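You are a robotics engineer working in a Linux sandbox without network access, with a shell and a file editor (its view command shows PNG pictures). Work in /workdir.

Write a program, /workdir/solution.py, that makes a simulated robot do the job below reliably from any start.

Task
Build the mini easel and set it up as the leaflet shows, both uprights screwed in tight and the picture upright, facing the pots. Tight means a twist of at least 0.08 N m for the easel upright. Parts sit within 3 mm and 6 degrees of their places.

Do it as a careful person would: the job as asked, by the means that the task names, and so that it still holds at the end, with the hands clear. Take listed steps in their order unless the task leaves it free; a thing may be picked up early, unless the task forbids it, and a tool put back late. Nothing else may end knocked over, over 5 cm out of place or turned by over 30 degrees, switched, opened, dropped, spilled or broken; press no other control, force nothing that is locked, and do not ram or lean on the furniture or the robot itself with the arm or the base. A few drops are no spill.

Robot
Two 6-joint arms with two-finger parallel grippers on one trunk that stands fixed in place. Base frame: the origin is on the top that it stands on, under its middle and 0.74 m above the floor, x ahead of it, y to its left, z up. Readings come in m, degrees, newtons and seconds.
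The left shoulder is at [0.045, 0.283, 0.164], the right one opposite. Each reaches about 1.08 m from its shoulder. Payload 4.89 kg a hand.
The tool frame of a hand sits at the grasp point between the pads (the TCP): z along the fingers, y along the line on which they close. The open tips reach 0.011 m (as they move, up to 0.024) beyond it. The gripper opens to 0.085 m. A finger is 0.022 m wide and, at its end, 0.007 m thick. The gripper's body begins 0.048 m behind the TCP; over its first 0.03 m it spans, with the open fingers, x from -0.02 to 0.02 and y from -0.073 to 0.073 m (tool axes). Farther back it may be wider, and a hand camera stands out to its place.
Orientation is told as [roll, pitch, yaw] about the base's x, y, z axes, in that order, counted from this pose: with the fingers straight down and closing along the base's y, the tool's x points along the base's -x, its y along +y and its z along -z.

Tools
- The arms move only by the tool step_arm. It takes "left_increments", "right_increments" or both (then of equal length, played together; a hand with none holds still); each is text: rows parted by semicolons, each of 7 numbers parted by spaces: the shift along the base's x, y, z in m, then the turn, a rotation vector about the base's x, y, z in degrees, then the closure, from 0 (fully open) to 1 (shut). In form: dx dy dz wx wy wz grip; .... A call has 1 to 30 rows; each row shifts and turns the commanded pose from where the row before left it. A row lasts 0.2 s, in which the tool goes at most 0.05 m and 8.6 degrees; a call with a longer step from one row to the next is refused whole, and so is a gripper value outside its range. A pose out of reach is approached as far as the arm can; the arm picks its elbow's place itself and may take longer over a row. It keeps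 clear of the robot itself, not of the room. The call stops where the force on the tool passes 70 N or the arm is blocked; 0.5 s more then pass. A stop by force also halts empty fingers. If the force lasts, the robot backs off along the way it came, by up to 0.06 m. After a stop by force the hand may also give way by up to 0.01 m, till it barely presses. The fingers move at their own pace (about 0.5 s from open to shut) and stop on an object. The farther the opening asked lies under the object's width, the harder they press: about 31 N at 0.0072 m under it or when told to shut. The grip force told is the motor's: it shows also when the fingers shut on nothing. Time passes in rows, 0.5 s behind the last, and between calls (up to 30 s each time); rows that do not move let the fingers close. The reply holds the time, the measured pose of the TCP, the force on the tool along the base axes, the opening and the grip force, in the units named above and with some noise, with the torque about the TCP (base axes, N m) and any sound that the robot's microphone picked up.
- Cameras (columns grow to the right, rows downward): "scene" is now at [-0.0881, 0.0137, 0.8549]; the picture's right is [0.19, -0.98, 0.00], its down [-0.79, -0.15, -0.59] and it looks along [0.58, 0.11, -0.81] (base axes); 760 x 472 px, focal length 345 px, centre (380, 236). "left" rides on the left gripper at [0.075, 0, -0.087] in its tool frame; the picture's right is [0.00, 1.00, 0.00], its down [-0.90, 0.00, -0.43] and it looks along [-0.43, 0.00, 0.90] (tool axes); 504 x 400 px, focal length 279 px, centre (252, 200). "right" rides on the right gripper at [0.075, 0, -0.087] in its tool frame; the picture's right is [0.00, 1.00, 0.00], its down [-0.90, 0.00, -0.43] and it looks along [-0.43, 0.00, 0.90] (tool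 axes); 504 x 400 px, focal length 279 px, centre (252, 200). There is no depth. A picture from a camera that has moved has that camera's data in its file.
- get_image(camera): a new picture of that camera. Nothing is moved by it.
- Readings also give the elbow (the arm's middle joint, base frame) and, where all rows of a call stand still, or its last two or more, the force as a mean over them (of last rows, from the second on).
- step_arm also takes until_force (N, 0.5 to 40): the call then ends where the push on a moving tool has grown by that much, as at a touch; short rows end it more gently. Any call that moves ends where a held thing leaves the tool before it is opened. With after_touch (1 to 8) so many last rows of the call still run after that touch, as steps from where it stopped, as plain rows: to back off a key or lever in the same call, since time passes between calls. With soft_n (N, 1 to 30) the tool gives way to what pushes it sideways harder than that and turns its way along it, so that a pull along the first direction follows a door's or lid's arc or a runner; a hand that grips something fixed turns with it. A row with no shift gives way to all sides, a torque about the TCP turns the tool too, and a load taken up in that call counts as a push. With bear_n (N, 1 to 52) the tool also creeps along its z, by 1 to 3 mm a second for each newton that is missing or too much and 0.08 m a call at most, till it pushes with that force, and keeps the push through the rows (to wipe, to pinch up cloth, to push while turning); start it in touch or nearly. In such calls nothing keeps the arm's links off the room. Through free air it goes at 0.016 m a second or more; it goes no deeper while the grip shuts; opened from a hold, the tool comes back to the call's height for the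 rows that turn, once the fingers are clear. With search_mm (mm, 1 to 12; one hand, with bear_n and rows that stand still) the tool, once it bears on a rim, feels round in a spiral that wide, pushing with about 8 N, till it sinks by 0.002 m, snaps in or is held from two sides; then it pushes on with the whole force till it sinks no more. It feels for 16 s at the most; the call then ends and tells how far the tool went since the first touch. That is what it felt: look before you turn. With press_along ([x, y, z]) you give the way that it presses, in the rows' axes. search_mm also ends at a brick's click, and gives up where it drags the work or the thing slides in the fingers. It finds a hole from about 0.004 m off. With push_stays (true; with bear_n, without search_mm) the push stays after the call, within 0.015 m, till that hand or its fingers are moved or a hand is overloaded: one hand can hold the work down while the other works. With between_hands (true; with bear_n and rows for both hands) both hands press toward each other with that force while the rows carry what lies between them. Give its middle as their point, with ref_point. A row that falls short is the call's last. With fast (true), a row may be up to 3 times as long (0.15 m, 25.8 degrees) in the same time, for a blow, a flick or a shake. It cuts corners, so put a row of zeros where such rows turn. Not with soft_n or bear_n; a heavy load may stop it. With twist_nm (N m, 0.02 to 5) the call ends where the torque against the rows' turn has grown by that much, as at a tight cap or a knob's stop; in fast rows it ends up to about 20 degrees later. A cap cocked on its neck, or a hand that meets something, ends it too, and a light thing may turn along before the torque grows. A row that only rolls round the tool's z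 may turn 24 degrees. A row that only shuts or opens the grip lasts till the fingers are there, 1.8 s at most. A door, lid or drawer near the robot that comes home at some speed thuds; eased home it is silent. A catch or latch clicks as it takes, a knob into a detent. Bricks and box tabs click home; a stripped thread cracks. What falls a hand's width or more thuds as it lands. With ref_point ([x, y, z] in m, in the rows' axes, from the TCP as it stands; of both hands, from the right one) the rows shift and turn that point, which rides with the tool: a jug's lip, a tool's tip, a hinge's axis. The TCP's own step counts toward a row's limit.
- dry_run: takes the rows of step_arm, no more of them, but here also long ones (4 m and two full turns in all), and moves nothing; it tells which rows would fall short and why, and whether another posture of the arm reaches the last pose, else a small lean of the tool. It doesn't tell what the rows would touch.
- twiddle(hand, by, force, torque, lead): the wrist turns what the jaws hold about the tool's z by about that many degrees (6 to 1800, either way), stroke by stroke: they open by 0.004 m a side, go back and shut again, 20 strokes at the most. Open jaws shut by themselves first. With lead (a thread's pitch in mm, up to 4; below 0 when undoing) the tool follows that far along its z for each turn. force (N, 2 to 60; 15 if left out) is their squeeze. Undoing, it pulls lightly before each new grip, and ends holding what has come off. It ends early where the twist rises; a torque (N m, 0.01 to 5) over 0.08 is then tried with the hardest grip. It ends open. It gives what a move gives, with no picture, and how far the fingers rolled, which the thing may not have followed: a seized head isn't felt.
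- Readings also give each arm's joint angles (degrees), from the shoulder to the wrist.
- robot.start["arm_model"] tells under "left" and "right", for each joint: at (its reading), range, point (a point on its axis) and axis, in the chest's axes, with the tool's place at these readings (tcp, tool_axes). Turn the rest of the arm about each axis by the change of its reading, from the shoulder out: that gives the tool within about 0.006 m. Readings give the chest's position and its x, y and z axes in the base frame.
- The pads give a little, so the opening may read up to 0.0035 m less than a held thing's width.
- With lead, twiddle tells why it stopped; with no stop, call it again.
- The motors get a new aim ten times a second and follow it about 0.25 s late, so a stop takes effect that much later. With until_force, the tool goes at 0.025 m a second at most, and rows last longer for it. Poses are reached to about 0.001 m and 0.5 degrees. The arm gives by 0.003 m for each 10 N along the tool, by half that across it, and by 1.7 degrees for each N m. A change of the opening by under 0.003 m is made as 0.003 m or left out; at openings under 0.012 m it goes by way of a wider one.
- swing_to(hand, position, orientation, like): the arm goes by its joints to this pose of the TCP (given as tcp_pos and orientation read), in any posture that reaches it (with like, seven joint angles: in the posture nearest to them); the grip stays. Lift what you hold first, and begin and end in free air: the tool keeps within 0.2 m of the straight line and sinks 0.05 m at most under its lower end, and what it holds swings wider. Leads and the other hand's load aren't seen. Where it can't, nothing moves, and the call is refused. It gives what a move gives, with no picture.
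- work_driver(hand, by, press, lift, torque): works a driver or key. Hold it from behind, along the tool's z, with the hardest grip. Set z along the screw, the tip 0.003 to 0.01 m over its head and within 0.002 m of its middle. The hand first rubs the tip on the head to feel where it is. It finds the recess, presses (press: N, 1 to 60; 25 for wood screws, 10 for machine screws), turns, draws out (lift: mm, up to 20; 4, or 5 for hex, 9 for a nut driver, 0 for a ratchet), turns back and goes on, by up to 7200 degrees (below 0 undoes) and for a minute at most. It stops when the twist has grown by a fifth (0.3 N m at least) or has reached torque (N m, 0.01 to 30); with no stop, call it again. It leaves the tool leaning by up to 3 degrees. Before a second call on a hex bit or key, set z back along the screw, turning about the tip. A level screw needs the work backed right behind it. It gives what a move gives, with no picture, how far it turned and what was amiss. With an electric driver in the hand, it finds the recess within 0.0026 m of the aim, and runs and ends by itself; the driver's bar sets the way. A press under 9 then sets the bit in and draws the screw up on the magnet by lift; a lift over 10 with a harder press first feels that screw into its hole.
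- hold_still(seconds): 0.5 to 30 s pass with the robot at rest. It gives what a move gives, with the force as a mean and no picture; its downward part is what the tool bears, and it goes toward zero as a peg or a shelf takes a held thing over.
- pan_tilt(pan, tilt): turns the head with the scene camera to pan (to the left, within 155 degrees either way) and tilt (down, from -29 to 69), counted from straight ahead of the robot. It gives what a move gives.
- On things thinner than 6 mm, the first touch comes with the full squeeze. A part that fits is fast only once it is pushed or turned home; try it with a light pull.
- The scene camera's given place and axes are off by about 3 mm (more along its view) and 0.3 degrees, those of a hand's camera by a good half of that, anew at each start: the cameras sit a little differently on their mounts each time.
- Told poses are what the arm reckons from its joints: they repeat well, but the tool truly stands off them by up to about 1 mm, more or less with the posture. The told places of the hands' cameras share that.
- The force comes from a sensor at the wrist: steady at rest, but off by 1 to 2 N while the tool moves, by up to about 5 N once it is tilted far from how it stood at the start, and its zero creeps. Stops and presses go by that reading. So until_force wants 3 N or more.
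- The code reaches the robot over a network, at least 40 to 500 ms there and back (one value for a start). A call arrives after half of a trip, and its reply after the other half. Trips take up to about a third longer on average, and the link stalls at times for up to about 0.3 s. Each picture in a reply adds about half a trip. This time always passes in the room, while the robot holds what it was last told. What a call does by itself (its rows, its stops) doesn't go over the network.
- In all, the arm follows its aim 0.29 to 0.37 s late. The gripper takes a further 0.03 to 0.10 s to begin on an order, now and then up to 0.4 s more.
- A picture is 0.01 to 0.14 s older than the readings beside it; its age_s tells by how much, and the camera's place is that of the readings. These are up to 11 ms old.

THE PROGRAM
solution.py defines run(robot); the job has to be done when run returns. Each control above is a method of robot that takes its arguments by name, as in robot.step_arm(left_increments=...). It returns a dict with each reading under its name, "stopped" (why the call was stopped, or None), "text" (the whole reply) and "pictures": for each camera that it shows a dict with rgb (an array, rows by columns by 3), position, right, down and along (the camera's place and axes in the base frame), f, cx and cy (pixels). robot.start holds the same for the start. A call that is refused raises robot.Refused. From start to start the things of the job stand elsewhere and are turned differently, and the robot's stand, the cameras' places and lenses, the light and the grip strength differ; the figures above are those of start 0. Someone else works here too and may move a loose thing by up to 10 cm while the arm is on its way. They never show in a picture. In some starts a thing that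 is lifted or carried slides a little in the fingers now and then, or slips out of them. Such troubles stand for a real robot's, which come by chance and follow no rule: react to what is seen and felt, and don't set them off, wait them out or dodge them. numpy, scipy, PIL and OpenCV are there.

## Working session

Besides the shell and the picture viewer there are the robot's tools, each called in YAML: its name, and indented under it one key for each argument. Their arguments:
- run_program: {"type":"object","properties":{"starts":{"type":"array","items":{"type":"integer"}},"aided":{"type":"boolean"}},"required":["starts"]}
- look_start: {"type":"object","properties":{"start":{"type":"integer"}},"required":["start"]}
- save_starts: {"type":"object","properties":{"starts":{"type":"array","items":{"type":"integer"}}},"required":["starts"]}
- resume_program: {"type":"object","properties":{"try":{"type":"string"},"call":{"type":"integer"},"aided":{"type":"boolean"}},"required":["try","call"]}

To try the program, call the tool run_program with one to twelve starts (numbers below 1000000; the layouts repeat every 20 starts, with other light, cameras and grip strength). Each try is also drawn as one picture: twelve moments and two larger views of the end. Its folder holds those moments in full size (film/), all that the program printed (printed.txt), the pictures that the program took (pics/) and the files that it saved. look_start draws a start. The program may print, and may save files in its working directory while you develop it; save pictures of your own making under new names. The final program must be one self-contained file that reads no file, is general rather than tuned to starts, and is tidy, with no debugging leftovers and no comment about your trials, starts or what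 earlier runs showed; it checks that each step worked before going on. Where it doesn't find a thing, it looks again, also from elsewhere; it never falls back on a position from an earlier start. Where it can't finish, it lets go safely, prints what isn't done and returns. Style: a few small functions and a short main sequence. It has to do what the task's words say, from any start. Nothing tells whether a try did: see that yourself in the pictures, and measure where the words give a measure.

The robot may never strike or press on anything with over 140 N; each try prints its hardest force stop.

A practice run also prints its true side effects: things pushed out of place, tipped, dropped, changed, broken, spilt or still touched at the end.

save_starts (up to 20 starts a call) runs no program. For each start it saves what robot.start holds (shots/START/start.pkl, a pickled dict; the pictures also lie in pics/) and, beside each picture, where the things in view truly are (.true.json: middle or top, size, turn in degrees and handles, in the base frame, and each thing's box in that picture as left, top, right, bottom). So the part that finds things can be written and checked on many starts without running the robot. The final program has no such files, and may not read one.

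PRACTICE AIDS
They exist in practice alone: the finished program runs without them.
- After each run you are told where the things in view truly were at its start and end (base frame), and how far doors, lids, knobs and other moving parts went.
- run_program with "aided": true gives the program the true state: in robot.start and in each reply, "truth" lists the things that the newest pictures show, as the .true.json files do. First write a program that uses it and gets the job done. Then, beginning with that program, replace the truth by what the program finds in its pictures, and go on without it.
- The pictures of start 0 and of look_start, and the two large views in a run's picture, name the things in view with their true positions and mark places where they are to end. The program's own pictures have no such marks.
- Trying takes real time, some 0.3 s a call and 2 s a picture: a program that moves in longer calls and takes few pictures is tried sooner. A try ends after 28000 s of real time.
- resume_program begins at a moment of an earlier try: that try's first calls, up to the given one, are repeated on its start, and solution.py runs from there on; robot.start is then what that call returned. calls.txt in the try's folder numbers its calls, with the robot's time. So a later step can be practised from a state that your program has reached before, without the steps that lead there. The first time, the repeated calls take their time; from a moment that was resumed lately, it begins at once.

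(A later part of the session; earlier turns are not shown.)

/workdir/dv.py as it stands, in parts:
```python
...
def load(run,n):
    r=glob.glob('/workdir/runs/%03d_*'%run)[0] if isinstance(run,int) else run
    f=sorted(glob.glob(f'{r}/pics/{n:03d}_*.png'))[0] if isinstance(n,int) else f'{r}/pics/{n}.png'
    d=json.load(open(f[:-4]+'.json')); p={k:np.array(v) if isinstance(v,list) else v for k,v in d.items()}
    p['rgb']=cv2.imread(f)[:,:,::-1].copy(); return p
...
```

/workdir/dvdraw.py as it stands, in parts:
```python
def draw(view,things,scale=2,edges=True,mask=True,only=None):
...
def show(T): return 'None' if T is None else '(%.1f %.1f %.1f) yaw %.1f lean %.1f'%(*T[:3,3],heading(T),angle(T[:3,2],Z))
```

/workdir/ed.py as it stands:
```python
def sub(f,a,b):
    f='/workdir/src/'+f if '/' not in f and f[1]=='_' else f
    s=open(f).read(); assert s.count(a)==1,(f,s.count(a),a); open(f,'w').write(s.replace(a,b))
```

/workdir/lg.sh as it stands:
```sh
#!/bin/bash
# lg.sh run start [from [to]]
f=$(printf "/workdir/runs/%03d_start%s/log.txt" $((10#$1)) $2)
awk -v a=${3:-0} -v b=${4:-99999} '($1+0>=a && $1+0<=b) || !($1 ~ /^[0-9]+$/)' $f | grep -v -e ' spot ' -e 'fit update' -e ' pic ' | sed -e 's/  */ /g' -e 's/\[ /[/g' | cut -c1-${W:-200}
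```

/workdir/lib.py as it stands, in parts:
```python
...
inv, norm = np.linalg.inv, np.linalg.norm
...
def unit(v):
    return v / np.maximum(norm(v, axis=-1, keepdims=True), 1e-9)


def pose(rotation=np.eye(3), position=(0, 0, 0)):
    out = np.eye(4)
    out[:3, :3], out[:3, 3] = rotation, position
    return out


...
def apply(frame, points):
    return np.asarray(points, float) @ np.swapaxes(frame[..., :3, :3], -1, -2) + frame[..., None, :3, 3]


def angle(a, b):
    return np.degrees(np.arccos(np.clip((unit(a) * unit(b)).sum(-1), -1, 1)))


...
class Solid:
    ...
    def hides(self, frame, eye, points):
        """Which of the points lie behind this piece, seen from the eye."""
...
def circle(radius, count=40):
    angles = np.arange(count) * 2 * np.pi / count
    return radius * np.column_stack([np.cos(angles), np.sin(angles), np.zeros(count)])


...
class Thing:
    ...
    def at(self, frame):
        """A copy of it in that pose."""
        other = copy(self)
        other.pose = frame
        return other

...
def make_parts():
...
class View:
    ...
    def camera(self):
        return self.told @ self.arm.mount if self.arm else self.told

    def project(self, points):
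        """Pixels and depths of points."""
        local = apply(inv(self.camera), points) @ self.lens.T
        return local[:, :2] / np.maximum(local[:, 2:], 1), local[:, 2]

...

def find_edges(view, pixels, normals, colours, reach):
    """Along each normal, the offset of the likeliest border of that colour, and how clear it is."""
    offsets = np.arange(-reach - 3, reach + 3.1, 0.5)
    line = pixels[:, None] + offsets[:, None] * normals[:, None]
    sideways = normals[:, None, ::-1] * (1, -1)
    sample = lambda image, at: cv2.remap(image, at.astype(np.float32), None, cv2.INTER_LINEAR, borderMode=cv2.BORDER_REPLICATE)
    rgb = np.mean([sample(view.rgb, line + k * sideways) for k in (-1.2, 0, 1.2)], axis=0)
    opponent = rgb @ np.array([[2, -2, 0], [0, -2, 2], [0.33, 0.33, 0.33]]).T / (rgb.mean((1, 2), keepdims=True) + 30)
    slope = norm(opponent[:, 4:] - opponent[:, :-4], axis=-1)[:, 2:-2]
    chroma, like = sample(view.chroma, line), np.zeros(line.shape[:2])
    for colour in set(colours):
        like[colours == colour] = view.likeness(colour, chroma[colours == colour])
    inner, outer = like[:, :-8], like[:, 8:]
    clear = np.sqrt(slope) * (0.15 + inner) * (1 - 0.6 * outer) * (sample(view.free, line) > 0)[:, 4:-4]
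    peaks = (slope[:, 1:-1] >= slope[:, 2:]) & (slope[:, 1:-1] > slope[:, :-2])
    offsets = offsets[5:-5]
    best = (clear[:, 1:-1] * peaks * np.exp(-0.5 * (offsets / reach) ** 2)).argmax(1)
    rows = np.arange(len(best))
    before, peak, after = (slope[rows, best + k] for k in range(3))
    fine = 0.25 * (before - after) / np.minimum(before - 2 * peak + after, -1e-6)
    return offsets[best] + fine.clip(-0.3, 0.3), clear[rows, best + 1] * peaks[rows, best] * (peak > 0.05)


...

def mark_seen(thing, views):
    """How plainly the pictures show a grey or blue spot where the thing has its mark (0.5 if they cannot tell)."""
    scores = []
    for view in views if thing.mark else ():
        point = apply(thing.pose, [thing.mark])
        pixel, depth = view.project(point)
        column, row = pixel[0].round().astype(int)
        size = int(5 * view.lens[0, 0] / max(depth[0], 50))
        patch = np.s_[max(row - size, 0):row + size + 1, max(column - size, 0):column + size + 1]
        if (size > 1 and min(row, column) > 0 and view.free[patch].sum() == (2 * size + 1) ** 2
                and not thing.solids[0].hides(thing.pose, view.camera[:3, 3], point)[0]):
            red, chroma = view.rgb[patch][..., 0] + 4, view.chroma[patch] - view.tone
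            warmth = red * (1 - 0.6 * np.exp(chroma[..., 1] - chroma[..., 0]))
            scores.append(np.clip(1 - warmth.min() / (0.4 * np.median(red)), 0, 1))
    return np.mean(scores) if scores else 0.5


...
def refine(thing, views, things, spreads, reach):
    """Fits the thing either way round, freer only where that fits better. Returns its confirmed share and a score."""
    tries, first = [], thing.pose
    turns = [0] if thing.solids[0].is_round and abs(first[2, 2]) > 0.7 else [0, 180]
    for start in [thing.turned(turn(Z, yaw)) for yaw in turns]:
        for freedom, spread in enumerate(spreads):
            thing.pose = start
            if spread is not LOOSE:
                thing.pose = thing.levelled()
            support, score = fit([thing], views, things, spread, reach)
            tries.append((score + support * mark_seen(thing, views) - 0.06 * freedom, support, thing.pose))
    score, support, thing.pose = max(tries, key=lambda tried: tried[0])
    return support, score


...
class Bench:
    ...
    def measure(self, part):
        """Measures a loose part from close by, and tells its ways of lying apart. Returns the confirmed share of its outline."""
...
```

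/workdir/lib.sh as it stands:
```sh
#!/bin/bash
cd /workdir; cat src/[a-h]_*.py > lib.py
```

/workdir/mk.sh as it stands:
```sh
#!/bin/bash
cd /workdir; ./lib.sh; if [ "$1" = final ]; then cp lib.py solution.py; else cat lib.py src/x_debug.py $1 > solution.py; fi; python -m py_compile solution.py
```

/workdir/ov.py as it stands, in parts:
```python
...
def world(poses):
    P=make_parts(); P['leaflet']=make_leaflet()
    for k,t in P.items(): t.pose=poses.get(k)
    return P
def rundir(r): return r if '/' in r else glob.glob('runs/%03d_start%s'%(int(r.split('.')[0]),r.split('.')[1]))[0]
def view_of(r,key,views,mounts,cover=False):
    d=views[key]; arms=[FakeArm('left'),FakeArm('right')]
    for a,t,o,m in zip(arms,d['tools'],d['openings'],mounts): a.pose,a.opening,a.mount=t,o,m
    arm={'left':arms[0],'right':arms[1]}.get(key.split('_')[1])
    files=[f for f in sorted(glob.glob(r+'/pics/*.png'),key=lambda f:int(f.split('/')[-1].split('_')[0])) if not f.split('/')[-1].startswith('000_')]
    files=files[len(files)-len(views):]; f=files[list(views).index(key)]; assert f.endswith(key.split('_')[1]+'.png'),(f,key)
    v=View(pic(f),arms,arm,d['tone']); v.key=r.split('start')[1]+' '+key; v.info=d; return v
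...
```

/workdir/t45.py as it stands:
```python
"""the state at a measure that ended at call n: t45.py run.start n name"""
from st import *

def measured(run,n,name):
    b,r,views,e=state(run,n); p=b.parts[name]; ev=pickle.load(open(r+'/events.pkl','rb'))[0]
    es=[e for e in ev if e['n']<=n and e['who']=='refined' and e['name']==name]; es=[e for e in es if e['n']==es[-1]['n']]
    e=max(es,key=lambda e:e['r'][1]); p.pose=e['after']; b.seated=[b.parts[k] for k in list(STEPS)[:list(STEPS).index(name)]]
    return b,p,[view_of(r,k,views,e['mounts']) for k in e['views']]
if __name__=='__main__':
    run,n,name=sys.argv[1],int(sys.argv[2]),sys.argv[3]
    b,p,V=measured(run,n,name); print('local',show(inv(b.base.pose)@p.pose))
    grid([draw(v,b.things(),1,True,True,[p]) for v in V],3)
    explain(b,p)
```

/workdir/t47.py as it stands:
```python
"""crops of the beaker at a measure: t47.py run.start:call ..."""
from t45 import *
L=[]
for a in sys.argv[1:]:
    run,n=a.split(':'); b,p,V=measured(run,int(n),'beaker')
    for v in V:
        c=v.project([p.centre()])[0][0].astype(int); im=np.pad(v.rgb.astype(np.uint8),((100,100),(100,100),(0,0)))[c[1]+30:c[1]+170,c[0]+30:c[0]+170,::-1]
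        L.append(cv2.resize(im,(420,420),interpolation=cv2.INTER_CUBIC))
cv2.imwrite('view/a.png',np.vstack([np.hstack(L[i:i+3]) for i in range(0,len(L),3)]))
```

View /workdir/view/a.png

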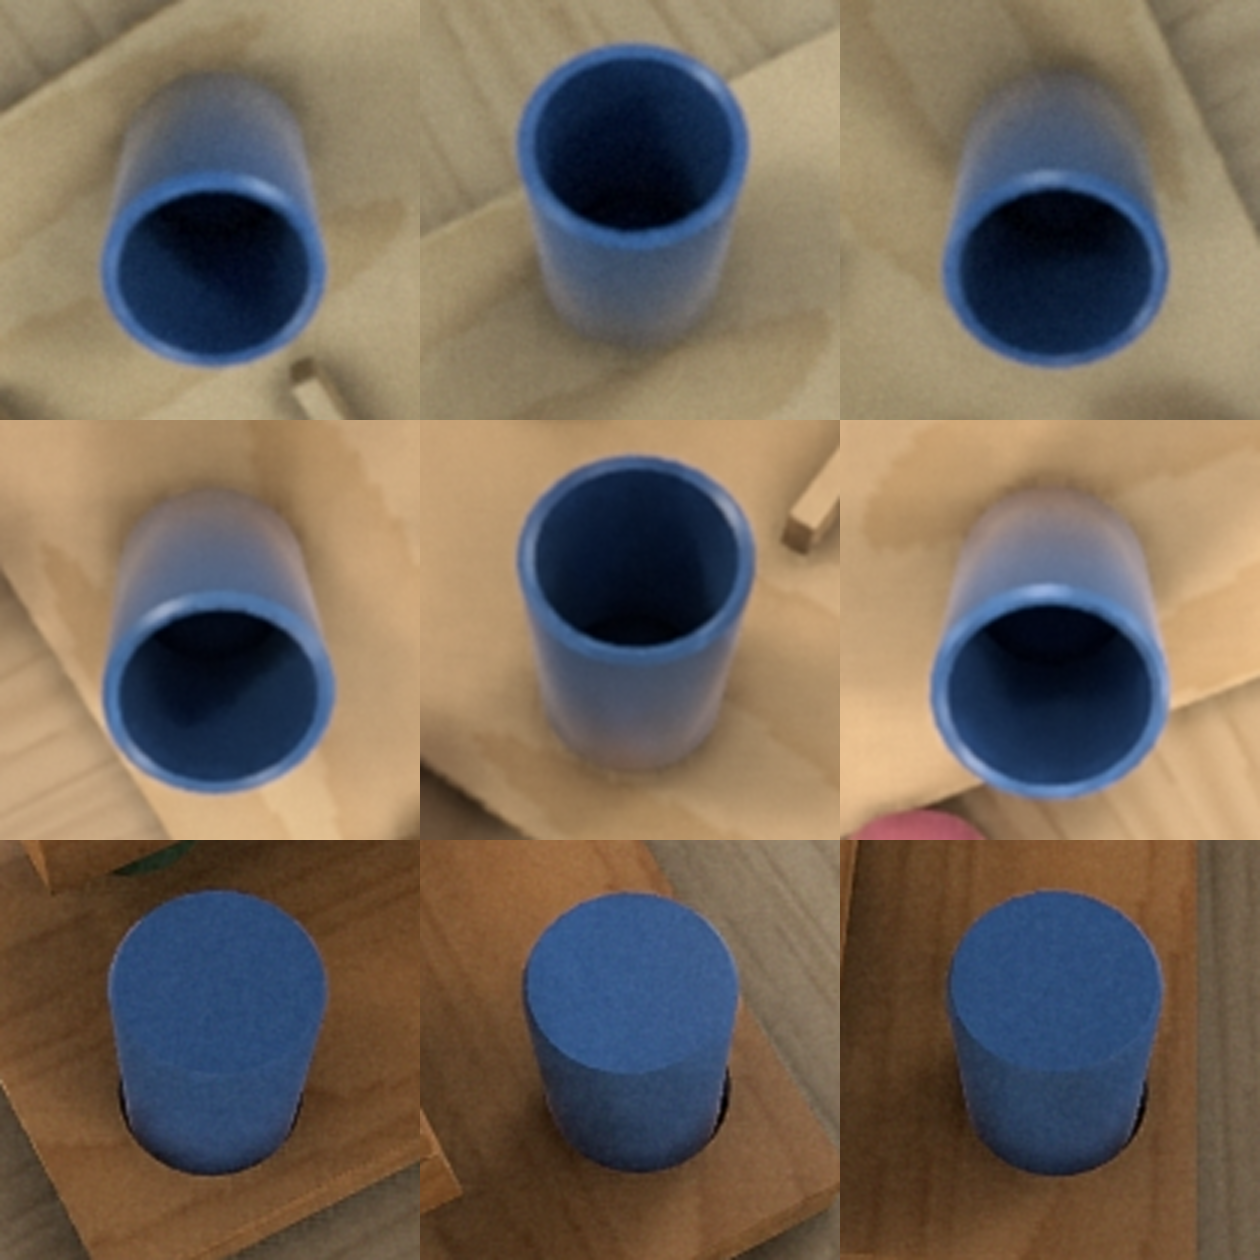

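```bash
cd /workdir; W=170 ./lg.sh 029 216 286 312 | grep -v "measure_hold" | cut -c1-150; python3 t47.py 29.216:293 29.217:449
```

```text
286 919.3 step l <genexpr><look 11 [386. -55.4 339.2] [0. 40. -119.6] F [0. 0.9 -0.6] op 42.2 
287 919.3 fit measure_easel base ['285_left', '287_left'] 0.89 1.34 (486.7 40.8 0.1) y89.0 l0.1 moved [0.4 0.3 -0. 0. 0. -0.1] err 
287 919.3 fit measure_easel base ['285_left', '287_left'] 0.89 1.34 (486.7 40.8 0.0) y89.0 l0.1 moved [0. -0. -0. 0. 0. 0.] err 
287 919.3 fit confirm crest ['285_left', '287_left'] 0.97 1.30 (442.1 41.3 236.2) y88.6 l0.2 moved [0.1 -0.5 -0.9 0.1 0.1 -0.4] err 
287 919.3 fit confirm crest ['285_left', '287_left'] 0.97 1.30 (442.1 41.3 236.1) y88.6 l0.3 moved [-0. -0. -0.1 0.1 0.1 -0. ] err 
288 925.6 step l <genexpr><look 21 [513.6 338.9 84.7] [-0.1 40.2 -90.2] F [-0.6 0.6 -1. ] op 42.2 
290 928.8 step l <genexpr><look 11 [519. 421.2 138.4] [-0.1 -15.2 -60.1] F [-0.8 -0.1 -0.3] op 42.2 
292 932.5 step l <genexpr><look 13 [604.7 430.5 84.8] [0.3 39.9 0.2] F [-1.4 -0.2 -0.4] op 42.2 
293 932.5 refine beaker ['289_left', '291_left', '293_left'] 0.02 0.06 (515.6 430.2 6.4) y-0.2 l0.0 mark 0.50 err 
293 932.5 refine beaker ['289_left', '291_left', '293_left'] 0.02 0.06 (516.0 430.2 6.8) y-0.3 l0.0 mark 0.50 err 
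293 932.5 TROUBLE the beaker is not where it was
294 936.7 step l <genexpr><park<survey 10 [541. 329.7 378. ] [-0.1 11.9 -0.1] F [-0.5 0.4 -1.5] op 42.2 
297 936.7 refine beaker ['295_left', '296_right', '297_scene'] 0.85 1.69 (423.4 404.7 5.4) y-0.1 l0.0 mark 0.50 err 
298 941.4 step l <genexpr><look 10 [515.6 404.4 82.9] [0. 39.9 0. ] F [-1.5 -0.7 -0.7] op 42.2 
300 944.4 step l <genexpr><look 10 [434.5 404.4 137.5] [0.3 -14.9 -0.2] F [-0.2 0.4 -0.8] op 42.2 
302 948.8 step l <genexpr><look 17 [423.9 497.3 84.3] [0.2 40. 90.4] F [-1.2 0.5 0.6] op 42.2 
303 948.8 refine beaker ['299_left', '301_left', '303_left'] 0.99 1.98 (424.5 403.4 8.6) y-0.7 l0.0 mark 0.50 err 
303 948.8 refine beaker ['299_left', '301_left', '303_left'] 0.99 1.98 (424.5 403.4 8.6) y-1.2 l0.0 mark 0.50 err 
303 948.8 refine beaker ['299_left', '301_left', '303_left'] 0.99 1.98 (424.5 403.4 8.6) y-0.7 l0.0 mark 0.50 err 
303 948.8 refine beaker ['299_left', '301_left', '303_left'] 0.99 1.98 (424.5 403.4 8.6) y-1.1 l0.0 mark 0.50 err 
303 948.8 refine beaker ['299_left', '301_left', '303_left'] 0.34 0.84 (396.2 403.1 34.9) y-170.0 l90.0 mark 0.50 err 
303 948.8 refine beaker ['299_left', '301_left', '303_left'] 0.33 0.83 (396.2 402.8 34.9) y178.7 l90.0 mark 0.50 err 
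303 948.8 refine beaker ['299_left', '301_left', '303_left'] 0.97 1.79 (424.4 403.4 64.9) y-0.8 l180.0 mark 0.50 err 
303 948.8 refine beaker ['299_left', '301_left', '303_left'] 0.97 1.79 (424.4 403.4 65.0) y-1.2 l180.0 mark 0.50 err 
303 948.8 refine beaker ['299_left', '301_left', '303_left'] 0.99 1.98 (424.5 403.4 8.7) y-0.3 l0.0 mark 0.50 err 
303 948.8 refine beaker ['299_left', '301_left', '303_left'] 0.99 1.98 (424.5 403.4 8.6) y-0.9 l0.0 mark 0.50 err 
303 948.8 refine beaker ['299_left', '301_left', '303_left'] 0.32 0.81 (407.3 400.1 47.9) y-120.7 l90.0 mark 0.50 err 
303 948.8 refine beaker ['299_left', '301_left', '303_left'] 0.35 0.86 (407.6 399.7 48.1) y14.4 l90.0 mark 0.50 err 
303 948.8 refine beaker ['299_left', '301_left', '303_left'] 0.36 0.87 (424.4 403.5 82.8) y-1.5 l180.0 mark 0.50 err 
303 948.8 refine beaker ['299_left', '301_left', '303_left'] 0.36 0.87 (424.4 403.5 84.4) y-1.5 l180.0 mark 0.50 err 
304 957.1 step l <genexpr><fetch 13 [421.6 399.6 124.9] [-0.4 -29.8 59. ] F [-0.1 1.3 -1.2] op 61.9 
305 957.1 fit find_again beaker ['305_left'] 0.99 1.48 (424.7 404.3 8.6) y-2.3 l0.0 moved [0.2 0.9 -0. -0. 0. -1.1] err 
305 957.1 fit find_again beaker ['305_left'] 0.99 1.48 (424.7 404.3 8.6) y-3.0 l0.0 moved [0. 0. -0. -0. 0. -0.7] err 
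306 958.7 step l line<close_in<fetch 3 [422.4 400.8 104.2] [0. -30.1 57.2] F [-0.5 0.7 -0.3] op 61.9 
307 962.2 step l close_in<fetch<build 9 {'until_force': 7} [422.4 400.1 55.3] [0.4 -29.8 56.6] F [-0.3 0.5 -0.3] op 61.9 
308 964.1 step l fingers<take<close_in<fetch 1 [422.4 400.1 55.7] [0.4 -29.9 56.6] F [-0.6 0.7 -0.6] op 42.8 
309 966.3 step l line<fetch<build 7 [422.6 400.1 125.2] [0.4 -29.8 56.6] F [-0.4 0.7 -1.6] op 42.8 
310 973.2 step l <genexpr><aims 30 [532. 136.8 192.4] [0.3 -30.3 -151. ] F [-1.5 0.6 -0.5] op 42.8 
311 973.2 fit measure_easel base ['311_left'] 1.00 1.49 (486.0 40.2 0.0) y89.0 l0.1 moved [-1.4 0.5 0. -0. -0. -0.4] err 
311 973.2 fit measure_easel base ['311_left'] 1.00 1.49 (486.1 40.2 0.0) y89.0 l0.1 moved [0. -0. 0. -0. -0. 0.] err 
312 976.7 step l <genexpr><aims 11 [529. -33.1 100.9] [0.5 -28.1 -151.4] F [-1.7 0.1 -0.2] op 42.8 
```

View /workdir/view/a.png

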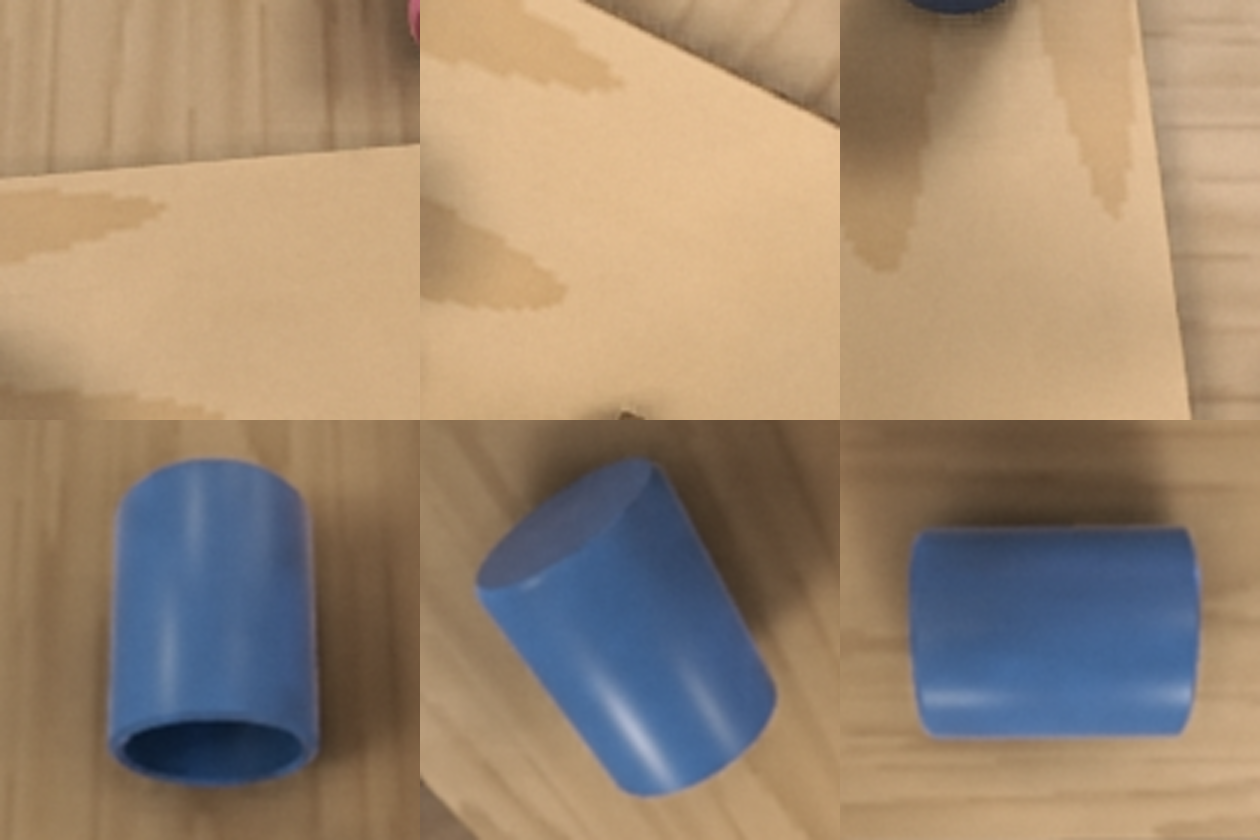

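```bash
cd /workdir; cp -r src old/v029; python3 - <<'E'
from ed import sub
sub('e_see.py', '''def mark_seen(thing, views):
    """How plainly the pictures show a grey or blue spot where the thing has its mark (0.5 if they cannot tell)."""
    scores = []
    for view in views if thing.mark else ():
        point = apply(thing.pose, [thing.mark])
        pixel, depth = view.project(point)
        column, row = pixel[0].round().astype(int)
        size = int(5 * view.lens[0, 0] / max(depth[0], 50))
        patch = np.s_[max(row - size, 0):row + size + 1, max(column - size, 0):column + size + 1]
        if (size > 1 and min(row, column) > 0 and view.free[patch].sum() == (2 * size + 1) ** 2
                and not thing.solids[0].hides(thing.pose, view.camera[:3, 3], point)[0]):
            red, chroma = view.rgb[patch][..., 0] + 4, view.chroma[patch] - view.tone
            warmth = red * (1 - 0.6 * np.exp(chroma[..., 1] - chroma[..., 0]))
            scores.append(np.clip(1 - warmth.min() / (0.4 * np.median(red)), 0, 1))
    return np.mean(scores) if scores else 0.5
''', '''def mark_seen(thing, view):
    """Yields how plainly the picture shows a grey or blue spot where the thing has its mark, if it can tell."""
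    point = apply(thing.pose, [thing.mark])
    pixel, depth = view.project(point)
    column, row = pixel[0].round().astype(int)
    size = int(5 * view.lens[0, 0] / max(depth[0], 50))
    patch = np.s_[max(row - size, 0):row + size + 1, max(column - size, 0):column + size + 1]
    if (size > 1 and min(row, column) > 0 and view.free[patch].sum() == (2 * size + 1) ** 2
            and not thing.solids[0].hides(thing.pose, view.camera[:3, 3], point)[0]):
        red, chroma = view.rgb[patch][..., 0] + 4, view.chroma[patch] - view.tone
        warmth = red * (1 - 0.6 * np.exp(chroma[..., 1] - chroma[..., 0]))
        yield np.clip(1 - warmth.min() / (0.4 * np.median(red)), 0, 1)


def mouth_seen(beaker, view):
    """Yields how plainly the end that the picture shows is as it should be: the mouth darker than its rim, the bottom not."""
    for height, facing in ((55, 1), (0, -1)):
        rings = apply(beaker.pose, [circle(radius) + height * Z for radius in (15, 20.5)])
        pixels = np.array([view.project(ring)[0] for ring in rings])
        if facing * unit(view.camera[:3, 3] - rings[0, 0]) @ beaker.pose[:3, 2] > 0.25 and sample(view.free, pixels).all():
            inside, rim = np.median(sample(view.rgb, pixels).sum(-1) + 12, axis=1)
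            yield np.clip(0.5 + 3 * facing * (0.85 - inside / rim), 0, 1)


def right_way_round(thing, views):
    """How plainly the pictures show that the thing's ends are not mixed up (0.5 if they cannot tell)."""
    test = mark_seen if thing.mark else mouth_seen if thing.name == 'beaker' else None
    return np.mean([score for view in views if test for score in test(thing, view)] or [0.5])
''')
sub('e_see.py', 'support * mark_seen(thing, views)', 'support * right_way_round(thing, views)')
sub('e_see.py', '''    sample = lambda image, at: cv2.remap(image, at.astype(np.float32), None, cv2.INTER_LINEAR, borderMode=cv2.BORDER_REPLICATE)
''', '')
sub('e_see.py', '''def find_edges(view''', '''def sample(image, pixels):
    return cv2.remap(image, pixels.astype(np.float32), None, cv2.INTER_LINEAR, borderMode=cv2.BORDER_REPLICATE)


def find_edges(view''')
sub('x_debug.py', 'mark_seen(thing, views)', 'right_way_round(thing, views)')
E
./lib.sh; grep -n mark_seen *.py | grep -v "^lib\|^solution"
cat > t48.py <<'E'
"""mouth contrast at every beaker measure of the given runs"""
from st import *
import lib
for r in sorted(sum((glob.glob('runs/'+g) for g in sys.argv[1:]),[])):
    try: ev,views=pickle.load(open(r+'/events.pkl','rb'))
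    except Exception: continue
    es=[e for e in ev if e['who']=='refined' and e['name']=='beaker']
    for n in sorted({e['n'] for e in es}):
        e=max([e for e in es if e['n']==n],key=lambda e:e['r'][1])
        if e['r'][0]<0.6: continue
        p=make_parts()['beaker']; p.pose=e['after']; out=[]
        for k in e['views']:
            v=view_of(r,k,views,e['mounts'])
            for h,f in ((55,1),(0,-1)):
                rings=apply(p.pose,[circle(q)+h*Z for q in (15,20.5)]); px=np.array([v.project(q)[0] for q in rings])
                c=f*unit(v.camera[:3,3]-rings[0,0])@p.pose[:3,2]
                if c>0.25 and sample(v.free,px).all():
                    a,b=np.median(sample(v.rgb,px).sum(-1)+12,axis=1); out.append('%s%s %.2f(c%.1f)'%(k[4],'+' if f>0 else '-',a/b,c))
        print(r[5:],n,'l%.0f'%angle(p.pose[:3,2],Z),'%.2f'%e['r'][0],*out)
E
python3 t48.py '029*' '028*' '025*' '026*'
```

```text
028_start200 6 l0 0.81 l+ 0.34(c0.8) r+ 0.98(c0.5) s+ 0.38(c0.7)
028_start200 297 l0 1.00 l+ 0.38(c0.9) l+ 0.38(c0.8) l+ 0.35(c0.8)
028_start201 6 l1 0.86 l+ 0.14(c1.0) r+ 1.02(c0.6) s+ 0.31(c0.8)
028_start201 514 l0 1.00 l+ 0.35(c0.8) l+ 0.36(c0.9) l+ 0.41(c0.9)
028_start202 6 l0 0.88 l+ 0.19(c1.0) r+ 0.99(c0.5) s+ 0.55(c0.8)
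028_start202 298 l0 0.98 l+ 0.34(c0.8) l+ 0.39(c0.8) l+ 0.36(c0.9)
028_start203 6 l0 0.81 l+ 0.18(c1.0) r+ 1.00(c0.6) s+ 0.92(c0.8)
028_start203 396 l0 0.92 l+ 0.40(c0.8) l+ 0.36(c0.8) l+ 0.38(c0.8)
028_start204 6 l0 0.86 l+ 0.17(c1.0) r+ 1.00(c0.5) s+ 0.93(c0.7)
028_start204 297 l0 0.98 l+ 0.34(c0.8) l+ 0.38(c0.9) l+ 0.36(c0.9)
028_start205 6 l0 0.76 l+ 0.25(c1.0) r+ 0.99(c0.6) s+ 0.69(c0.8)
028_start205 291 l0 0.98 l+ 0.37(c0.9) l+ 0.36(c0.8) l+ 0.32(c0.8)
028_start206 6 l0 0.93 l+ 0.19(c1.0) r+ 1.00(c0.6) s+ 1.08(c0.8)
028_start206 381 l0 1.00 l+ 0.36(c0.8) l+ 0.35(c0.9) l+ 0.38(c0.8)
028_start207 6 l177 1.00 l- 0.23(c1.0) r- 1.02(c0.5) s- 0.51(c0.8)
028_start208 6 l180 0.85 l- 0.29(c1.0) r- 0.87(c0.6) s- 0.41(c0.8)
028_start208 306 l0 0.98 l+ 0.33(c0.9) l+ 0.37(c0.8) l+ 0.31(c0.8)
028_start209 6 l0 0.91 l+ 0.26(c1.0) r+ 1.00(c0.5) s+ 1.00(c0.8)
028_start209 293 l0 0.98 l+ 0.33(c0.8) l+ 0.38(c0.8) l+ 0.39(c0.9)
028_start210 6 l0 0.94 l+ 0.14(c1.0) r+ 1.00(c0.5) s+ 0.57(c0.8)
028_start210 310 l0 0.98 l+ 0.40(c0.8) l+ 0.32(c0.8) l+ 0.35(c0.9)
028_start210 321 l0 0.81 l+ 0.39(c0.9) r+ 1.00(c0.7) s+ 0.48(c0.8)
028_start210 327 l0 0.98 l+ 0.32(c0.8) l+ 0.35(c0.9) l+ 0.35(c0.8)
028_start211 6 l0 0.98 l+ 0.19(c1.0) r+ 1.00(c0.5) s+ 0.38(c0.8)
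028_start211 302 l0 1.00 l+ 0.34(c0.8) l+ 0.42(c0.9) l+ 0.38(c0.8)
029_start212 6 l180 0.90 l- 0.19(c1.0) r- 1.00(c0.6) s- 0.51(c0.8)
029_start212 294 l180 0.91 l- 0.34(c0.9) l- 0.37(c0.8) l- 0.31(c0.8)
029_start212 334 l180 0.84 l- 1.03(c0.7) r- 1.04(c0.9) s- 0.95(c0.8)
029_start212 340 l180 0.98 r- 0.99(c0.9) r- 1.04(c0.8) r- 1.00(c0.8)
029_start213 6 l0 0.93 l+ 0.24(c1.0) r+ 1.02(c0.5) s+ 0.42(c0.8)
029_start214 6 l0 0.97 l+ 0.17(c1.0) r+ 1.02(c0.6) s+ 0.43(c0.8)
029_start214 310 l0 0.99 l+ 0.37(c0.8) l+ 0.40(c0.9) l+ 0.37(c0.8)
029_start215 5 l0 0.90 l+ 0.33(c0.9) r+ 1.03(c0.5) s+ 0.82(c0.8)
029_start215 298 l0 0.98 l+ 0.36(c0.8) l+ 0.38(c0.8) l+ 0.37(c0.9)
029_start216 6 l0 0.90 l+ 0.29(c1.0) r+ 1.02(c0.5) s+ 0.50(c0.7)
029_start216 297 l0 0.85 l+ 0.28(c1.0) r+ 0.91(c0.5) s+ 0.56(c0.8)
029_start216 303 l0 0.99 l+ 0.34(c0.9) l+ 0.34(c0.8) l+ 0.39(c0.8)
029_start217 6 l180 0.88 l- 0.21(c1.0) r- 1.00(c0.5) s- 0.55(c0.7)
029_start217 405 l0 0.93 l+ 0.41(c0.9) l+ 0.36(c0.8) l+ 0.36(c0.8)
029_start217 449 l90 0.95 l+ 0.52(c0.3)
029_start218 6 l4 0.88 l+ 0.25(c1.0) r+ 0.99(c0.5) s+ 1.07(c0.8)
029_start218 295 l0 0.90 l+ 0.38(c0.9) l+ 0.36(c0.8) l+ 0.41(c0.9)
029_start219 6 l0 0.89 l+ 0.30(c1.0) r+ 1.00(c0.5) s+ 0.43(c0.7)
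029_start219 294 l0 0.99 l+ 0.37(c0.8) l+ 0.40(c0.9) l+ 0.40(c0.8)
029_start220 6 l0 0.85 l+ 0.33(c0.9) r+ 1.00(c0.5) s+ 0.95(c0.7)
029_start220 299 l0 0.99 l+ 0.36(c0.9) l+ 0.35(c0.8) l+ 0.38(c0.8)
029_start221 6 l180 0.90 l- 0.20(c1.0) r- 1.03(c0.5) s- 0.74(c0.8)
029_start221 640 l0 0.93 l+ 0.37(c0.8) l+ 0.35(c0.8) l+ 0.35(c0.9)
029_start222 6 l180 0.88 l- 0.25(c1.0) r- 1.01(c0.5) s- 0.60(c0.7)
029_start222 329 l0 0.89 l+ 0.30(c0.8) l+ 0.42(c0.9) l+ 0.34(c0.9)
029_start223 6 l0 0.88 l+ 0.19(c1.0) r+ 1.00(c0.6) s+ 1.01(c0.8)
029_start223 291 l0 0.99 l+ 0.38(c0.8) l+ 0.35(c0.8) l+ 0.37(c0.8)
```

```bash
cd /workdir; python3 - <<'E'
from ed import sub
sub('e_see.py', '''        pixels = np.array([view.project(ring)[0] for ring in rings])
        if facing * unit(view.camera[:3, 3] - rings[0, 0]) @ beaker.pose[:3, 2] > 0.25 and sample(view.free, pixels).all():
            inside, rim = np.median(sample(view.rgb, pixels).sum(-1) + 12, axis=1)
            yield np.clip(0.5 + 3 * facing * (0.85 - inside / rim), 0, 1)
''', '''        pixels, ray = np.array([view.project(ring)[0] for ring in rings]), view.camera[:3, 3] - rings[0, 0]
        if norm(ray) < 550 and facing * unit(ray) @ beaker.pose[:3, 2] > 0.25 and sample(view.free, pixels).all():
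            inside, rim = np.median(sample(view.rgb, pixels).sum(-1) + 12, axis=1)
            yield np.clip(0.5 + 2 * facing * (0.72 - inside / rim), 0, 1)
''')
E
./lib.sh; cat > t49.py <<'E'
"""redo a measure offline: t49.py run.start:call:name ..."""
from t45 import *
for a in sys.argv[1:]:
    run,n,name=a.split(':'); n=int(n); b,p,V=measured(run,n,name); ev=pickle.load(open(rundir(run)+'/events.pkl','rb'))[0]
    p.pose=[e for e in ev if e['n']==n and e['name']==name][0]['before']; b.look=lambda *a:V
    print(a,show(p.pose),'->',end=' '); print('%.2f'%b.measure(p),show(p.pose))
E
python3 t49.py 29.212:294:beaker 29.212:340:beaker 29.217:405:beaker 29.217:449:beaker 29.218:295:beaker; W=200 ./lg.sh 029 217 255 345 | grep -v "refine\|measure_easel" | cut -c1-175 | awk '/measure_hold/{last=$0; next} {if(last)print last; last=""; print}'
```

```text
29.212:294:beaker (501.4 334.4 61.0) yaw 0.1 lean 180.0 -> 0.85 (499.5 333.9 8.9) yaw -4.1 lean 1.2
29.212:340:beaker (487.3 -134.1 79.5) yaw 0.1 lean 180.0 -> 0.97 (486.4 -127.5 70.1) yaw -1.3 lean 180.0
29.217:405:beaker (513.4 364.2 60.6) yaw -0.4 lean 180.0 -> 0.92 (510.7 358.8 9.1) yaw -1.4 lean 0.0
29.217:449:beaker (639.3 39.3 21.6) yaw -0.1 lean 90.0 -> 0.95 (638.4 -16.4 22.0) yaw 171.9 lean 90.0
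29.218:295:beaker (478.7 256.6 4.2) yaw -1.4 lean 0.0 -> 0.90 (477.2 260.7 8.7) yaw 0.1 lean 0.0
255 919.0 step l line<dislodge<fetch 16 {'until_force': 7} [617.6 218.9 39.9] [0. 0. -90.1] F [-0.9 -0.2 0.5] op 0.0 
256 922.9 step l line<dislodge<fetch 15 {'until_force': 10} [615.4 156. 39.9] [-0.1 0. -90.1] F [-1. 0.2 0.4] op 0.0 
257 925.2 step l line<dislodge<fetch 7 [615.8 162. 109.9] [0. 0. -90.1] F [-0.1 -0.1 -0.5] op 0.0 
257 925.2 TROUBLE no grasp of the clamp has room
258 929.1 step l <genexpr><park<survey 15 [540.6 330.3 379.2] [0. 12.1 0.3] F [-0.7 -2.1 0.1] op 0.0 
262 934.7 step l <genexpr><look 11 [616.5 113.3 150.1] [0.1 -14.9 -30.2] F [-1.1 1.4 0. ] op 0.0 
264 939.3 step l <genexpr><look 17 [679.9 207.4 96.6] [-0.1 39.8 60. ] F [-0.5 -1.3 -0.4] op 0.0 
266 942.9 step l <genexpr><look 11 [624.3 102.3 150.6] [0. -15. 90.1] F [-0.8 -0.2 0.6] op 0.0 
268 974.3 step l <genexpr><fetch 8 [628.5 106.6 98.5] [11.5 0.2 53.4] F [-0.7 -1.4 0.5] op 68.6 
269 974.3 fit find_again clamp ['269_left'] 0.98 1.45 (633.9 103.0 2.9) y-126.4 l11.2 moved [0.1 0.2 -0.1 -0. 0. 0.1] err 
269 974.3 fit find_again clamp ['269_left'] 0.98 1.45 (633.9 103.0 2.9) y-126.4 l11.2 moved [0. 0. -0.1 -0. 0. 0. ] err 
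270 976.2 step l line<close_in<fetch 3 [628.5 108.1 76.6] [10.8 0.3 53.5] F [-1. -0.7 0.4] op 68.6 
271 980.0 step l close_in<fetch<build 10 {'until_force': 7} [627.9 106.5 28. ] [11.3 0.1 53.9] F [-1.1 -1.2 1. ] op 68.6 
272 982.4 step l fingers<take<close_in<fetch 1 [628. 106.5 28.2] [11.3 0. 53.8] F [-1.3 -1.2 1.1] op 51.1 
273 984.7 step l line<fetch<build 7 [628.1 106.6 97.7] [11.6 0.2 53.8] F [-0.9 -1.1 -1. ] op 51.1 
274 990.1 step l <genexpr><aims 22 [622.5 14.6 329.7] [-0.3 -0.2 -90.8] F [-0.8 0.2 -0.6] op 51.1 
275 990.1 fit measure_hold clamp ['275_left'] 0.99 1.46 (610.9 14.2 305.6) y89.2 l0.6 moved [0. -0. -0. 0. 0. 0.] err 
276 993.0 step l <genexpr><aims 7 [451. 13.9 307.9] [0.3 0.1 -90.2] F [-0.6 -0.5 -0.3] op 51.1 
277 993.0 fit measure_hold clamp ['277_left'] 0.99 1.47 (439.7 13.5 283.6) y89.8 l0.2 moved [0. -0. -0. -0.1 -0. -0. ] err 
278 996.5 step l line<settle<build_in 9 {'until_force': 8} [451.8 12.9 289.2] [0.4 0.1 -90.2] F [-1.1 -0.4 -0.5] op 51.1 
279 998.2 step l line<settle<build_in 4 [451.9 12.9 286.8] [-0.2 0.2 -90.2] F [-0.8 -0.8 0.1] op 51.1 
280 1000.8 step l line<lower<build_in 8 {'until_force': 8} [452. 13.7 269.6] [0.3 0.7 -90.7] F [-1.2 -0.5 -0.3] op 51.1 
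281 1003.1 step l line<lower<build_in 4 {'until_force': 8} [451.8 13.1 234.4] [0.1 0.1 -90.1] F [-1.5 -0.5 0.8] op 51.1 
282 1005.6 step l line<lower<build_in 8 {'until_force': 8} [452.1 13.2 226. ] [0.4 0.1 -90.3] F [-2.8 0.3 6.6] op 51.1 
283 1007.3 step l fingers<build_in<build 1 [452. 13.2 226. ] [0.5 0.1 -90.3] F [-0.6 -0.6 0.1] op 65.1 
284 1009.6 step l line<build_in<build 7 [451.7 13.2 316.7] [0. 0.2 -90.3] F [-0.4 0.2 -0.2] op 65.1 
285 1011.6 step l <genexpr><look 5 [452.4 20.5 346.8] [-0.1 -14.8 -90.3] F [0.5 -0.3 -0.6] op 65.1 
287 1015.1 step l <genexpr><look 11 [396.2 -84.6 292.2] [0.3 39.8 -119.9] F [-2. 0.8 0.3] op 65.1 
288 1015.1 fit confirm clamp ['286_left', '288_left'] 0.98 1.47 (440.8 13.2 201.8) y89.6 l0.2 moved [0.1 0. -0.2 0.2 -0. -0. ] err 
288 1015.1 fit confirm clamp ['286_left', '288_left'] 0.98 1.47 (440.8 13.2 201.7) y89.6 l0.2 moved [0. 0. -0. 0.1 -0.1 0. ] err 
289 1021.5 step l <genexpr><look 22 [527.6 282.7 183. ] [-0.2 -14.9 -60. ] F [-0.3 0.4 0. ] op 65.1 
291 1024.8 step l <genexpr><look 10 [587.9 180.1 128.7] [0.1 40.2 -60. ] F [-2.9 -1.4 1.3] op 65.1 
293 1031.1 step l <genexpr><look 25 [628. 333.4 128.5] [0.1 39.8 30.1] F [-0.7 -2.9 0.1] op 65.1 
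295 1045.2 step l <genexpr><fetch 10 [556.5 274. 120.4] [-0.3 0. -5.4] F [-0.2 0.3 0.5] op 46.0 
296 1045.2 fit find_again crest ['296_left'] 0.94 1.27 (532.3 276.9 20.7) y174.6 l0.0 moved [0.3 0.2 -0. -0. -0. -0. ] err 
296 1045.2 fit find_again crest ['296_left'] 0.94 1.27 (532.3 276.9 20.7) y174.6 l0.0 moved [0. 0. -0. -0. -0. 0.] err 
297 1047.1 step l line<close_in<fetch 3 [557.3 275.1 99.5] [0.2 0.1 -5.4] F [-1. -0.6 0.4] op 46.0 
298 1050.6 step l close_in<fetch<build 9 {'until_force': 7} [557.7 274.3 51. ] [0.2 0.1 -5.4] F [-0.4 0.1 0.5] op 46.0 
299 1052.6 step l fingers<take<close_in<fetch 1 [557.6 274.3 51. ] [-0.1 0.1 -5.4] F [-0.6 -0.4 0.7] op 28.1 
300 1054.9 step l line<fetch<build 7 [557.3 274.4 120.9] [-0.1 0.1 -5.4] F [-0.5 0. -1.1] op 28.1 
301 1058.7 step l <genexpr><aims 14 [610.2 -13.3 328.9] [0. -0.1 -90.3] F [-0.5 -0.4 -1.5] op 28.1 
302 1058.7 fit measure_hold crest ['302_left'] 0.98 1.26 (610.8 10.8 298.1) y89.6 l0.2 moved [0. -0.5 -0.2 0.1 -0. -0. ] err 
303 1061.7 step l <genexpr><aims 7 [440.2 -10.5 305.7] [0. -0.1 -90.3] F [-0.5 -0.4 0. ] op 28.1 
304 1061.7 fit measure_hold crest ['304_left'] 0.17 0.47 (440.8 3.0 253.4) y89.6 l20.1 moved [0. 0.1 0.1 -0.1 0. 0. ] err 
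305 1065.8 step l line<settle<build_in 9 {'until_force': 8} [440.5 -10. 287.5] [0. -0.2 -90.3] F [-0.4 -0.4 -0.1] op 28.1 
306 1067.5 step l line<settle<build_in 4 [439.7 -9.6 283.7] [0. -0.7 -90.3] F [-0.1 -0.5 -0.5] op 28.1 
307 1069.8 step l line<lower<build_in 8 {'until_force': 8} [440.3 -11.6 273.3] [-0.4 -0.8 -90.4] F [-0.3 -3.5 -2.2] op 28.1 STOP stopped in row 8 (left hand): the force on the
308 1071.7 step l line<aims<build_in 5 [439.7 -9.8 307.1] [-0.5 -0.5 -90.3] F [-0.9 0. -0.8] op 28.1 
309 1074.1 step l <genexpr><aims 7 [610.5 -9.8 327.8] [-0.1 -0.6 -90.4] F [-1. -0.1 -0.7] op 28.1 
310 1074.1 fit measure_hold crest ['310_left'] 1.00 1.24 (611.0 12.9 297.4) y89.5 l0.1 moved [-0. -0.1 0. 0.1 -0. 0. ] err 
311 1077.1 step l <genexpr><aims 7 [440.5 -9.8 306.5] [0.1 -0.6 -89.9] F [0.2 0.1 -1. ] op 28.1 
312 1077.1 fit measure_hold crest ['312_left'] 0.94 1.27 (440.9 13.0 276.3) y90.0 l0.3 moved [0. 0. 0.1 0.1 0. 0. ] err 
313 1080.5 step l line<settle<build_in 9 {'until_force': 8} [440.5 -10. 287.3] [0.1 -0.6 -90.4] F [-0.3 -0.1 -0.5] op 28.1 
314 1082.2 step l line<settle<build_in 4 [440.2 -9.9 284.3] [-0.4 -1.1 -90.3] F [-0.2 -0.3 -0.2] op 28.1 
315 1084.5 step l line<lower<build_in 8 {'until_force': 8} [440.6 -10.9 275.4] [-0.2 -0.9 -90.3] F [-0.8 -2.2 0.4] op 28.1 STOP stopped in row 8 (left hand): the force on the 
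316 1086.4 step l line<aims<build_in 5 [439.9 -9.3 306.5] [-0.2 -0.8 -90.3] F [-0.4 0. -0.8] op 28.1 
317 1088.8 step l <genexpr><aims 7 [610.9 -9.8 327.5] [0.1 -0.8 -90.4] F [-0.7 0.5 -0.2] op 28.1 
318 1088.8 fit measure_hold crest ['318_left'] 0.99 1.24 (611.4 13.0 297.1) y89.6 l0.4 moved [-0. -0.1 0. 0.1 -0. 0. ] err 
319 1091.7 step l <genexpr><aims 7 [439.8 -10.1 306.7] [-0.1 -0.9 -90.4] F [0. -0.1 -0.4] op 28.1 
320 1091.7 fit measure_hold crest ['320_left'] 0.16 0.46 (440.2 2.9 254.9) y89.6 l19.3 moved [0. -0.1 0.1 -0.1 0. 0. ] err 
321 1096.0 step l line<settle<build_in 9 {'until_force': 8} [441.8 -8.7 286.7] [-0.3 -1.7 -90.4] F [0.3 0.1 0.1] op 28.1 
322 1097.7 step l line<settle<build_in 4 [442.1 -8.9 284.5] [-0.2 -1.5 -90.4] F [-0.2 -0.3 -0.8] op 28.1 
323 1099.8 step l line<lower<build_in 8 {'until_force': 8} [441.9 -9.1 278. ] [0.3 -1.5 -90.5] F [0. -0.3 1. ] op 28.1 STOP stopped in row 7 (left hand): the force on the tool
324 1101.5 step l line<aims<build_in 4 [441.9 -9. 305.9] [0.3 -1.6 -90.4] F [-0.9 0.1 -1.6] op 28.1 
325 1103.9 step l <genexpr><aims 7 [609.8 -9.2 328.3] [-0.1 -1.5 -90.4] F [-1.5 0.3 -1.1] op 28.1 
326 1103.9 fit measure_hold crest ['326_left'] 1.00 1.24 (610.5 12.8 297.8) y89.5 l0.6 moved [0. -0.2 -0.2 -0. -0. -0. ] err 
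327 1106.8 step l <genexpr><aims 7 [440. -9.1 306.7] [-0.1 -2.1 -90.4] F [0.2 0.1 -0.4] op 28.1 
328 1106.8 fit measure_hold crest ['328_left'] 0.95 1.29 (440.4 12.0 276.3) y89.7 l0.4 moved [-0. -0.3 -0.1 0.1 0. 0. ] err 
329 1110.4 step l line<settle<build_in 9 {'until_force': 8} [440.3 -7.2 287.1] [-0.2 -2.6 -90.4] F [-0.6 0. 0.3] op 28.1 
330 1112.1 step l line<settle<build_in 4 [441.3 -6.6 284.6] [-0.2 -2.6 -90.4] F [-0.5 -0.2 -0.2] op 28.1 
331 1114.1 step l line<lower<build_in 8 {'until_force': 8} [441.1 -6.3 277.8] [-0.1 -2.4 -90.6] F [-0.2 0.5 0.8] op 28.1 STOP stopped in row 7 (left hand): the force on the to
332 1115.8 step l line<aims<build_in 4 [440.4 -6.7 306.4] [-0.1 -2.4 -90.6] F [-0.2 0. -1. ] op 28.1 
333 1118.2 step l <genexpr><aims 7 [610.1 -8.2 398.1] [-0.1 -2.4 -90.6] F [-0.5 0.2 -0.8] op 28.1 
334 1118.2 fit measure_hold crest ['334_left'] 0.99 1.29 (610.8 13.2 367.5) y89.4 l1.0 moved [0. -0.2 -0.1 0. -0. -0. ] err 
335 1121.1 step l <genexpr><aims 7 [441. -7.3 307.2] [0.2 -3.5 -90.5] F [-0.3 0.2 0.2] op 28.1 
336 1121.1 fit measure_hold crest ['336_left'] 0.18 0.48 (441.8 3.7 255.3) y89.4 l19.5 moved [-0. -0.1 0. -0. 0. -0. ] err 
337 1125.4 step l line<settle<build_in 9 {'until_force': 8} [438.9 -6.4 286.9] [-0.4 -3.4 -90.5] F [-0.4 0. -0.5] op 28.1 
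338 1127.1 step l line<settle<build_in 4 [439.7 -5.6 285.1] [0.1 -3.9 -90.5] F [-0.2 0.1 -0.3] op 28.1 
339 1129.2 step l line<lower<build_in 8 {'until_force': 8} [440. -6.1 277.8] [0.1 -3.8 -90.9] F [-0.4 0.1 0.9] op 28.1 STOP stopped in row 7 (left hand): the force on the tool
340 1130.9 step l line<aims<build_in 4 [439.4 -5.7 306.6] [-0.2 -4.1 -90.8] F [-0.9 0. -0.9] op 28.1 
341 1133.2 step l <genexpr><aims 7 [610.7 -6.6 327.5] [0.1 -3.6 -90.8] F [-0.3 0.1 -1. ] op 28.1 
342 1133.2 fit measure_hold crest ['342_left'] 0.99 1.29 (611.1 14.2 297.5) y89.3 l1.2 moved [0. -0.1 -0. 0. -0. -0. ] err 
343 1136.2 step l <genexpr><aims 7 [439.9 -7.6 306.4] [-0.1 -4.8 -90.2] F [-0.2 -0.5 -0.5] op 28.1 
344 1136.2 fit measure_hold crest ['344_left'] 0.10 0.42 (439.9 3.3 255.1) y90.0 l19.3 moved [-0. -0.1 0. -0.1 0. 0. ] err 
345 1140.6 step l line<settle<build_in 9 {'until_force': 8} [439. -7.7 286.9] [-0.1 -4.8 -90.7] F [0.1 0. 0.1] op 28.1 
```

```bash
cd /workdir; W=200 ./lg.sh 029 217 302 304 | grep "measure_hold" | head -8 | cut -c1-150; cat > t50.py <<'E'
"""the held part drawn at its grasp-time hold and first measured hold: t50.py run.start call name"""
from st import *
run,n,name=sys.argv[1],int(sys.argv[2]),sys.argv[3]
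r=rundir(run); ev,views=pickle.load(open(r+'/events.pkl','rb'))
es=[e for e in ev if e['n']==n and e['who']=='measure_hold']; L=[]
for T in (es[0]['before'],es[1]['after']):
    P=world(es[0]['poses']); P[name].pose=T; v=view_of(r,es[0]['views'][0],views,es[0]['mounts'])
    L.append(draw(v,list(P.values()),2.5,True,True,[P[name]])[:800,300:960])
cv2.imwrite('view/a.png',np.hstack(L))
E
python3 t50.py 29.217 302 crest
```

```text
302 1058.7 fit measure_hold crest ['302_left'] 1.00 1.28 (610.8 11.3 298.4) y89.6 l0.3 moved [0.2 -0.7 -0.2 -0.1 0. -0.1] err 
302 1058.7 fit measure_hold crest ['302_left'] 0.98 1.26 (610.8 10.8 298.1) y89.6 l0.2 moved [0. -0.5 -0.2 0.1 -0. -0. ] err 
304 1061.7 fit measure_hold crest ['304_left'] 0.85 1.18 (440.8 13.7 275.1) y89.6 l0.1 moved [-0. 0.1 0.1 0.1 -0. 0. ] err 
304 1061.7 fit measure_hold crest ['304_left'] 0.93 1.26 (440.8 12.9 275.8) y89.6 l0.2 moved [-0. -0.7 0.8 0.4 0. 0. ] err 
304 1061.7 fit measure_hold crest ['304_left'] 0.92 1.25 (440.8 12.6 275.7) y89.6 l0.4 moved [-0. -0.3 -0. 0.2 0. 0. ] err 
304 1061.7 fit measure_hold crest ['304_left'] 0.84 1.18 (440.7 15.2 272.6) y89.6 l4.1 moved [-0.1 1.6 5.6 4.3 -0. -0. ] err 
304 1061.7 fit measure_hold crest ['304_left'] 0.83 1.16 (440.8 14.4 273.4) y89.6 l3.7 moved [0. -0.8 0.8 -0.3 0. -0. ] err 
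304 1061.7 fit measure_hold crest ['304_left'] 0.47 0.72 (440.1 17.4 265.3) y89.8 l6.1 moved [-0.7 3.8 6.4 6.3 -0. 0.2] err 
```

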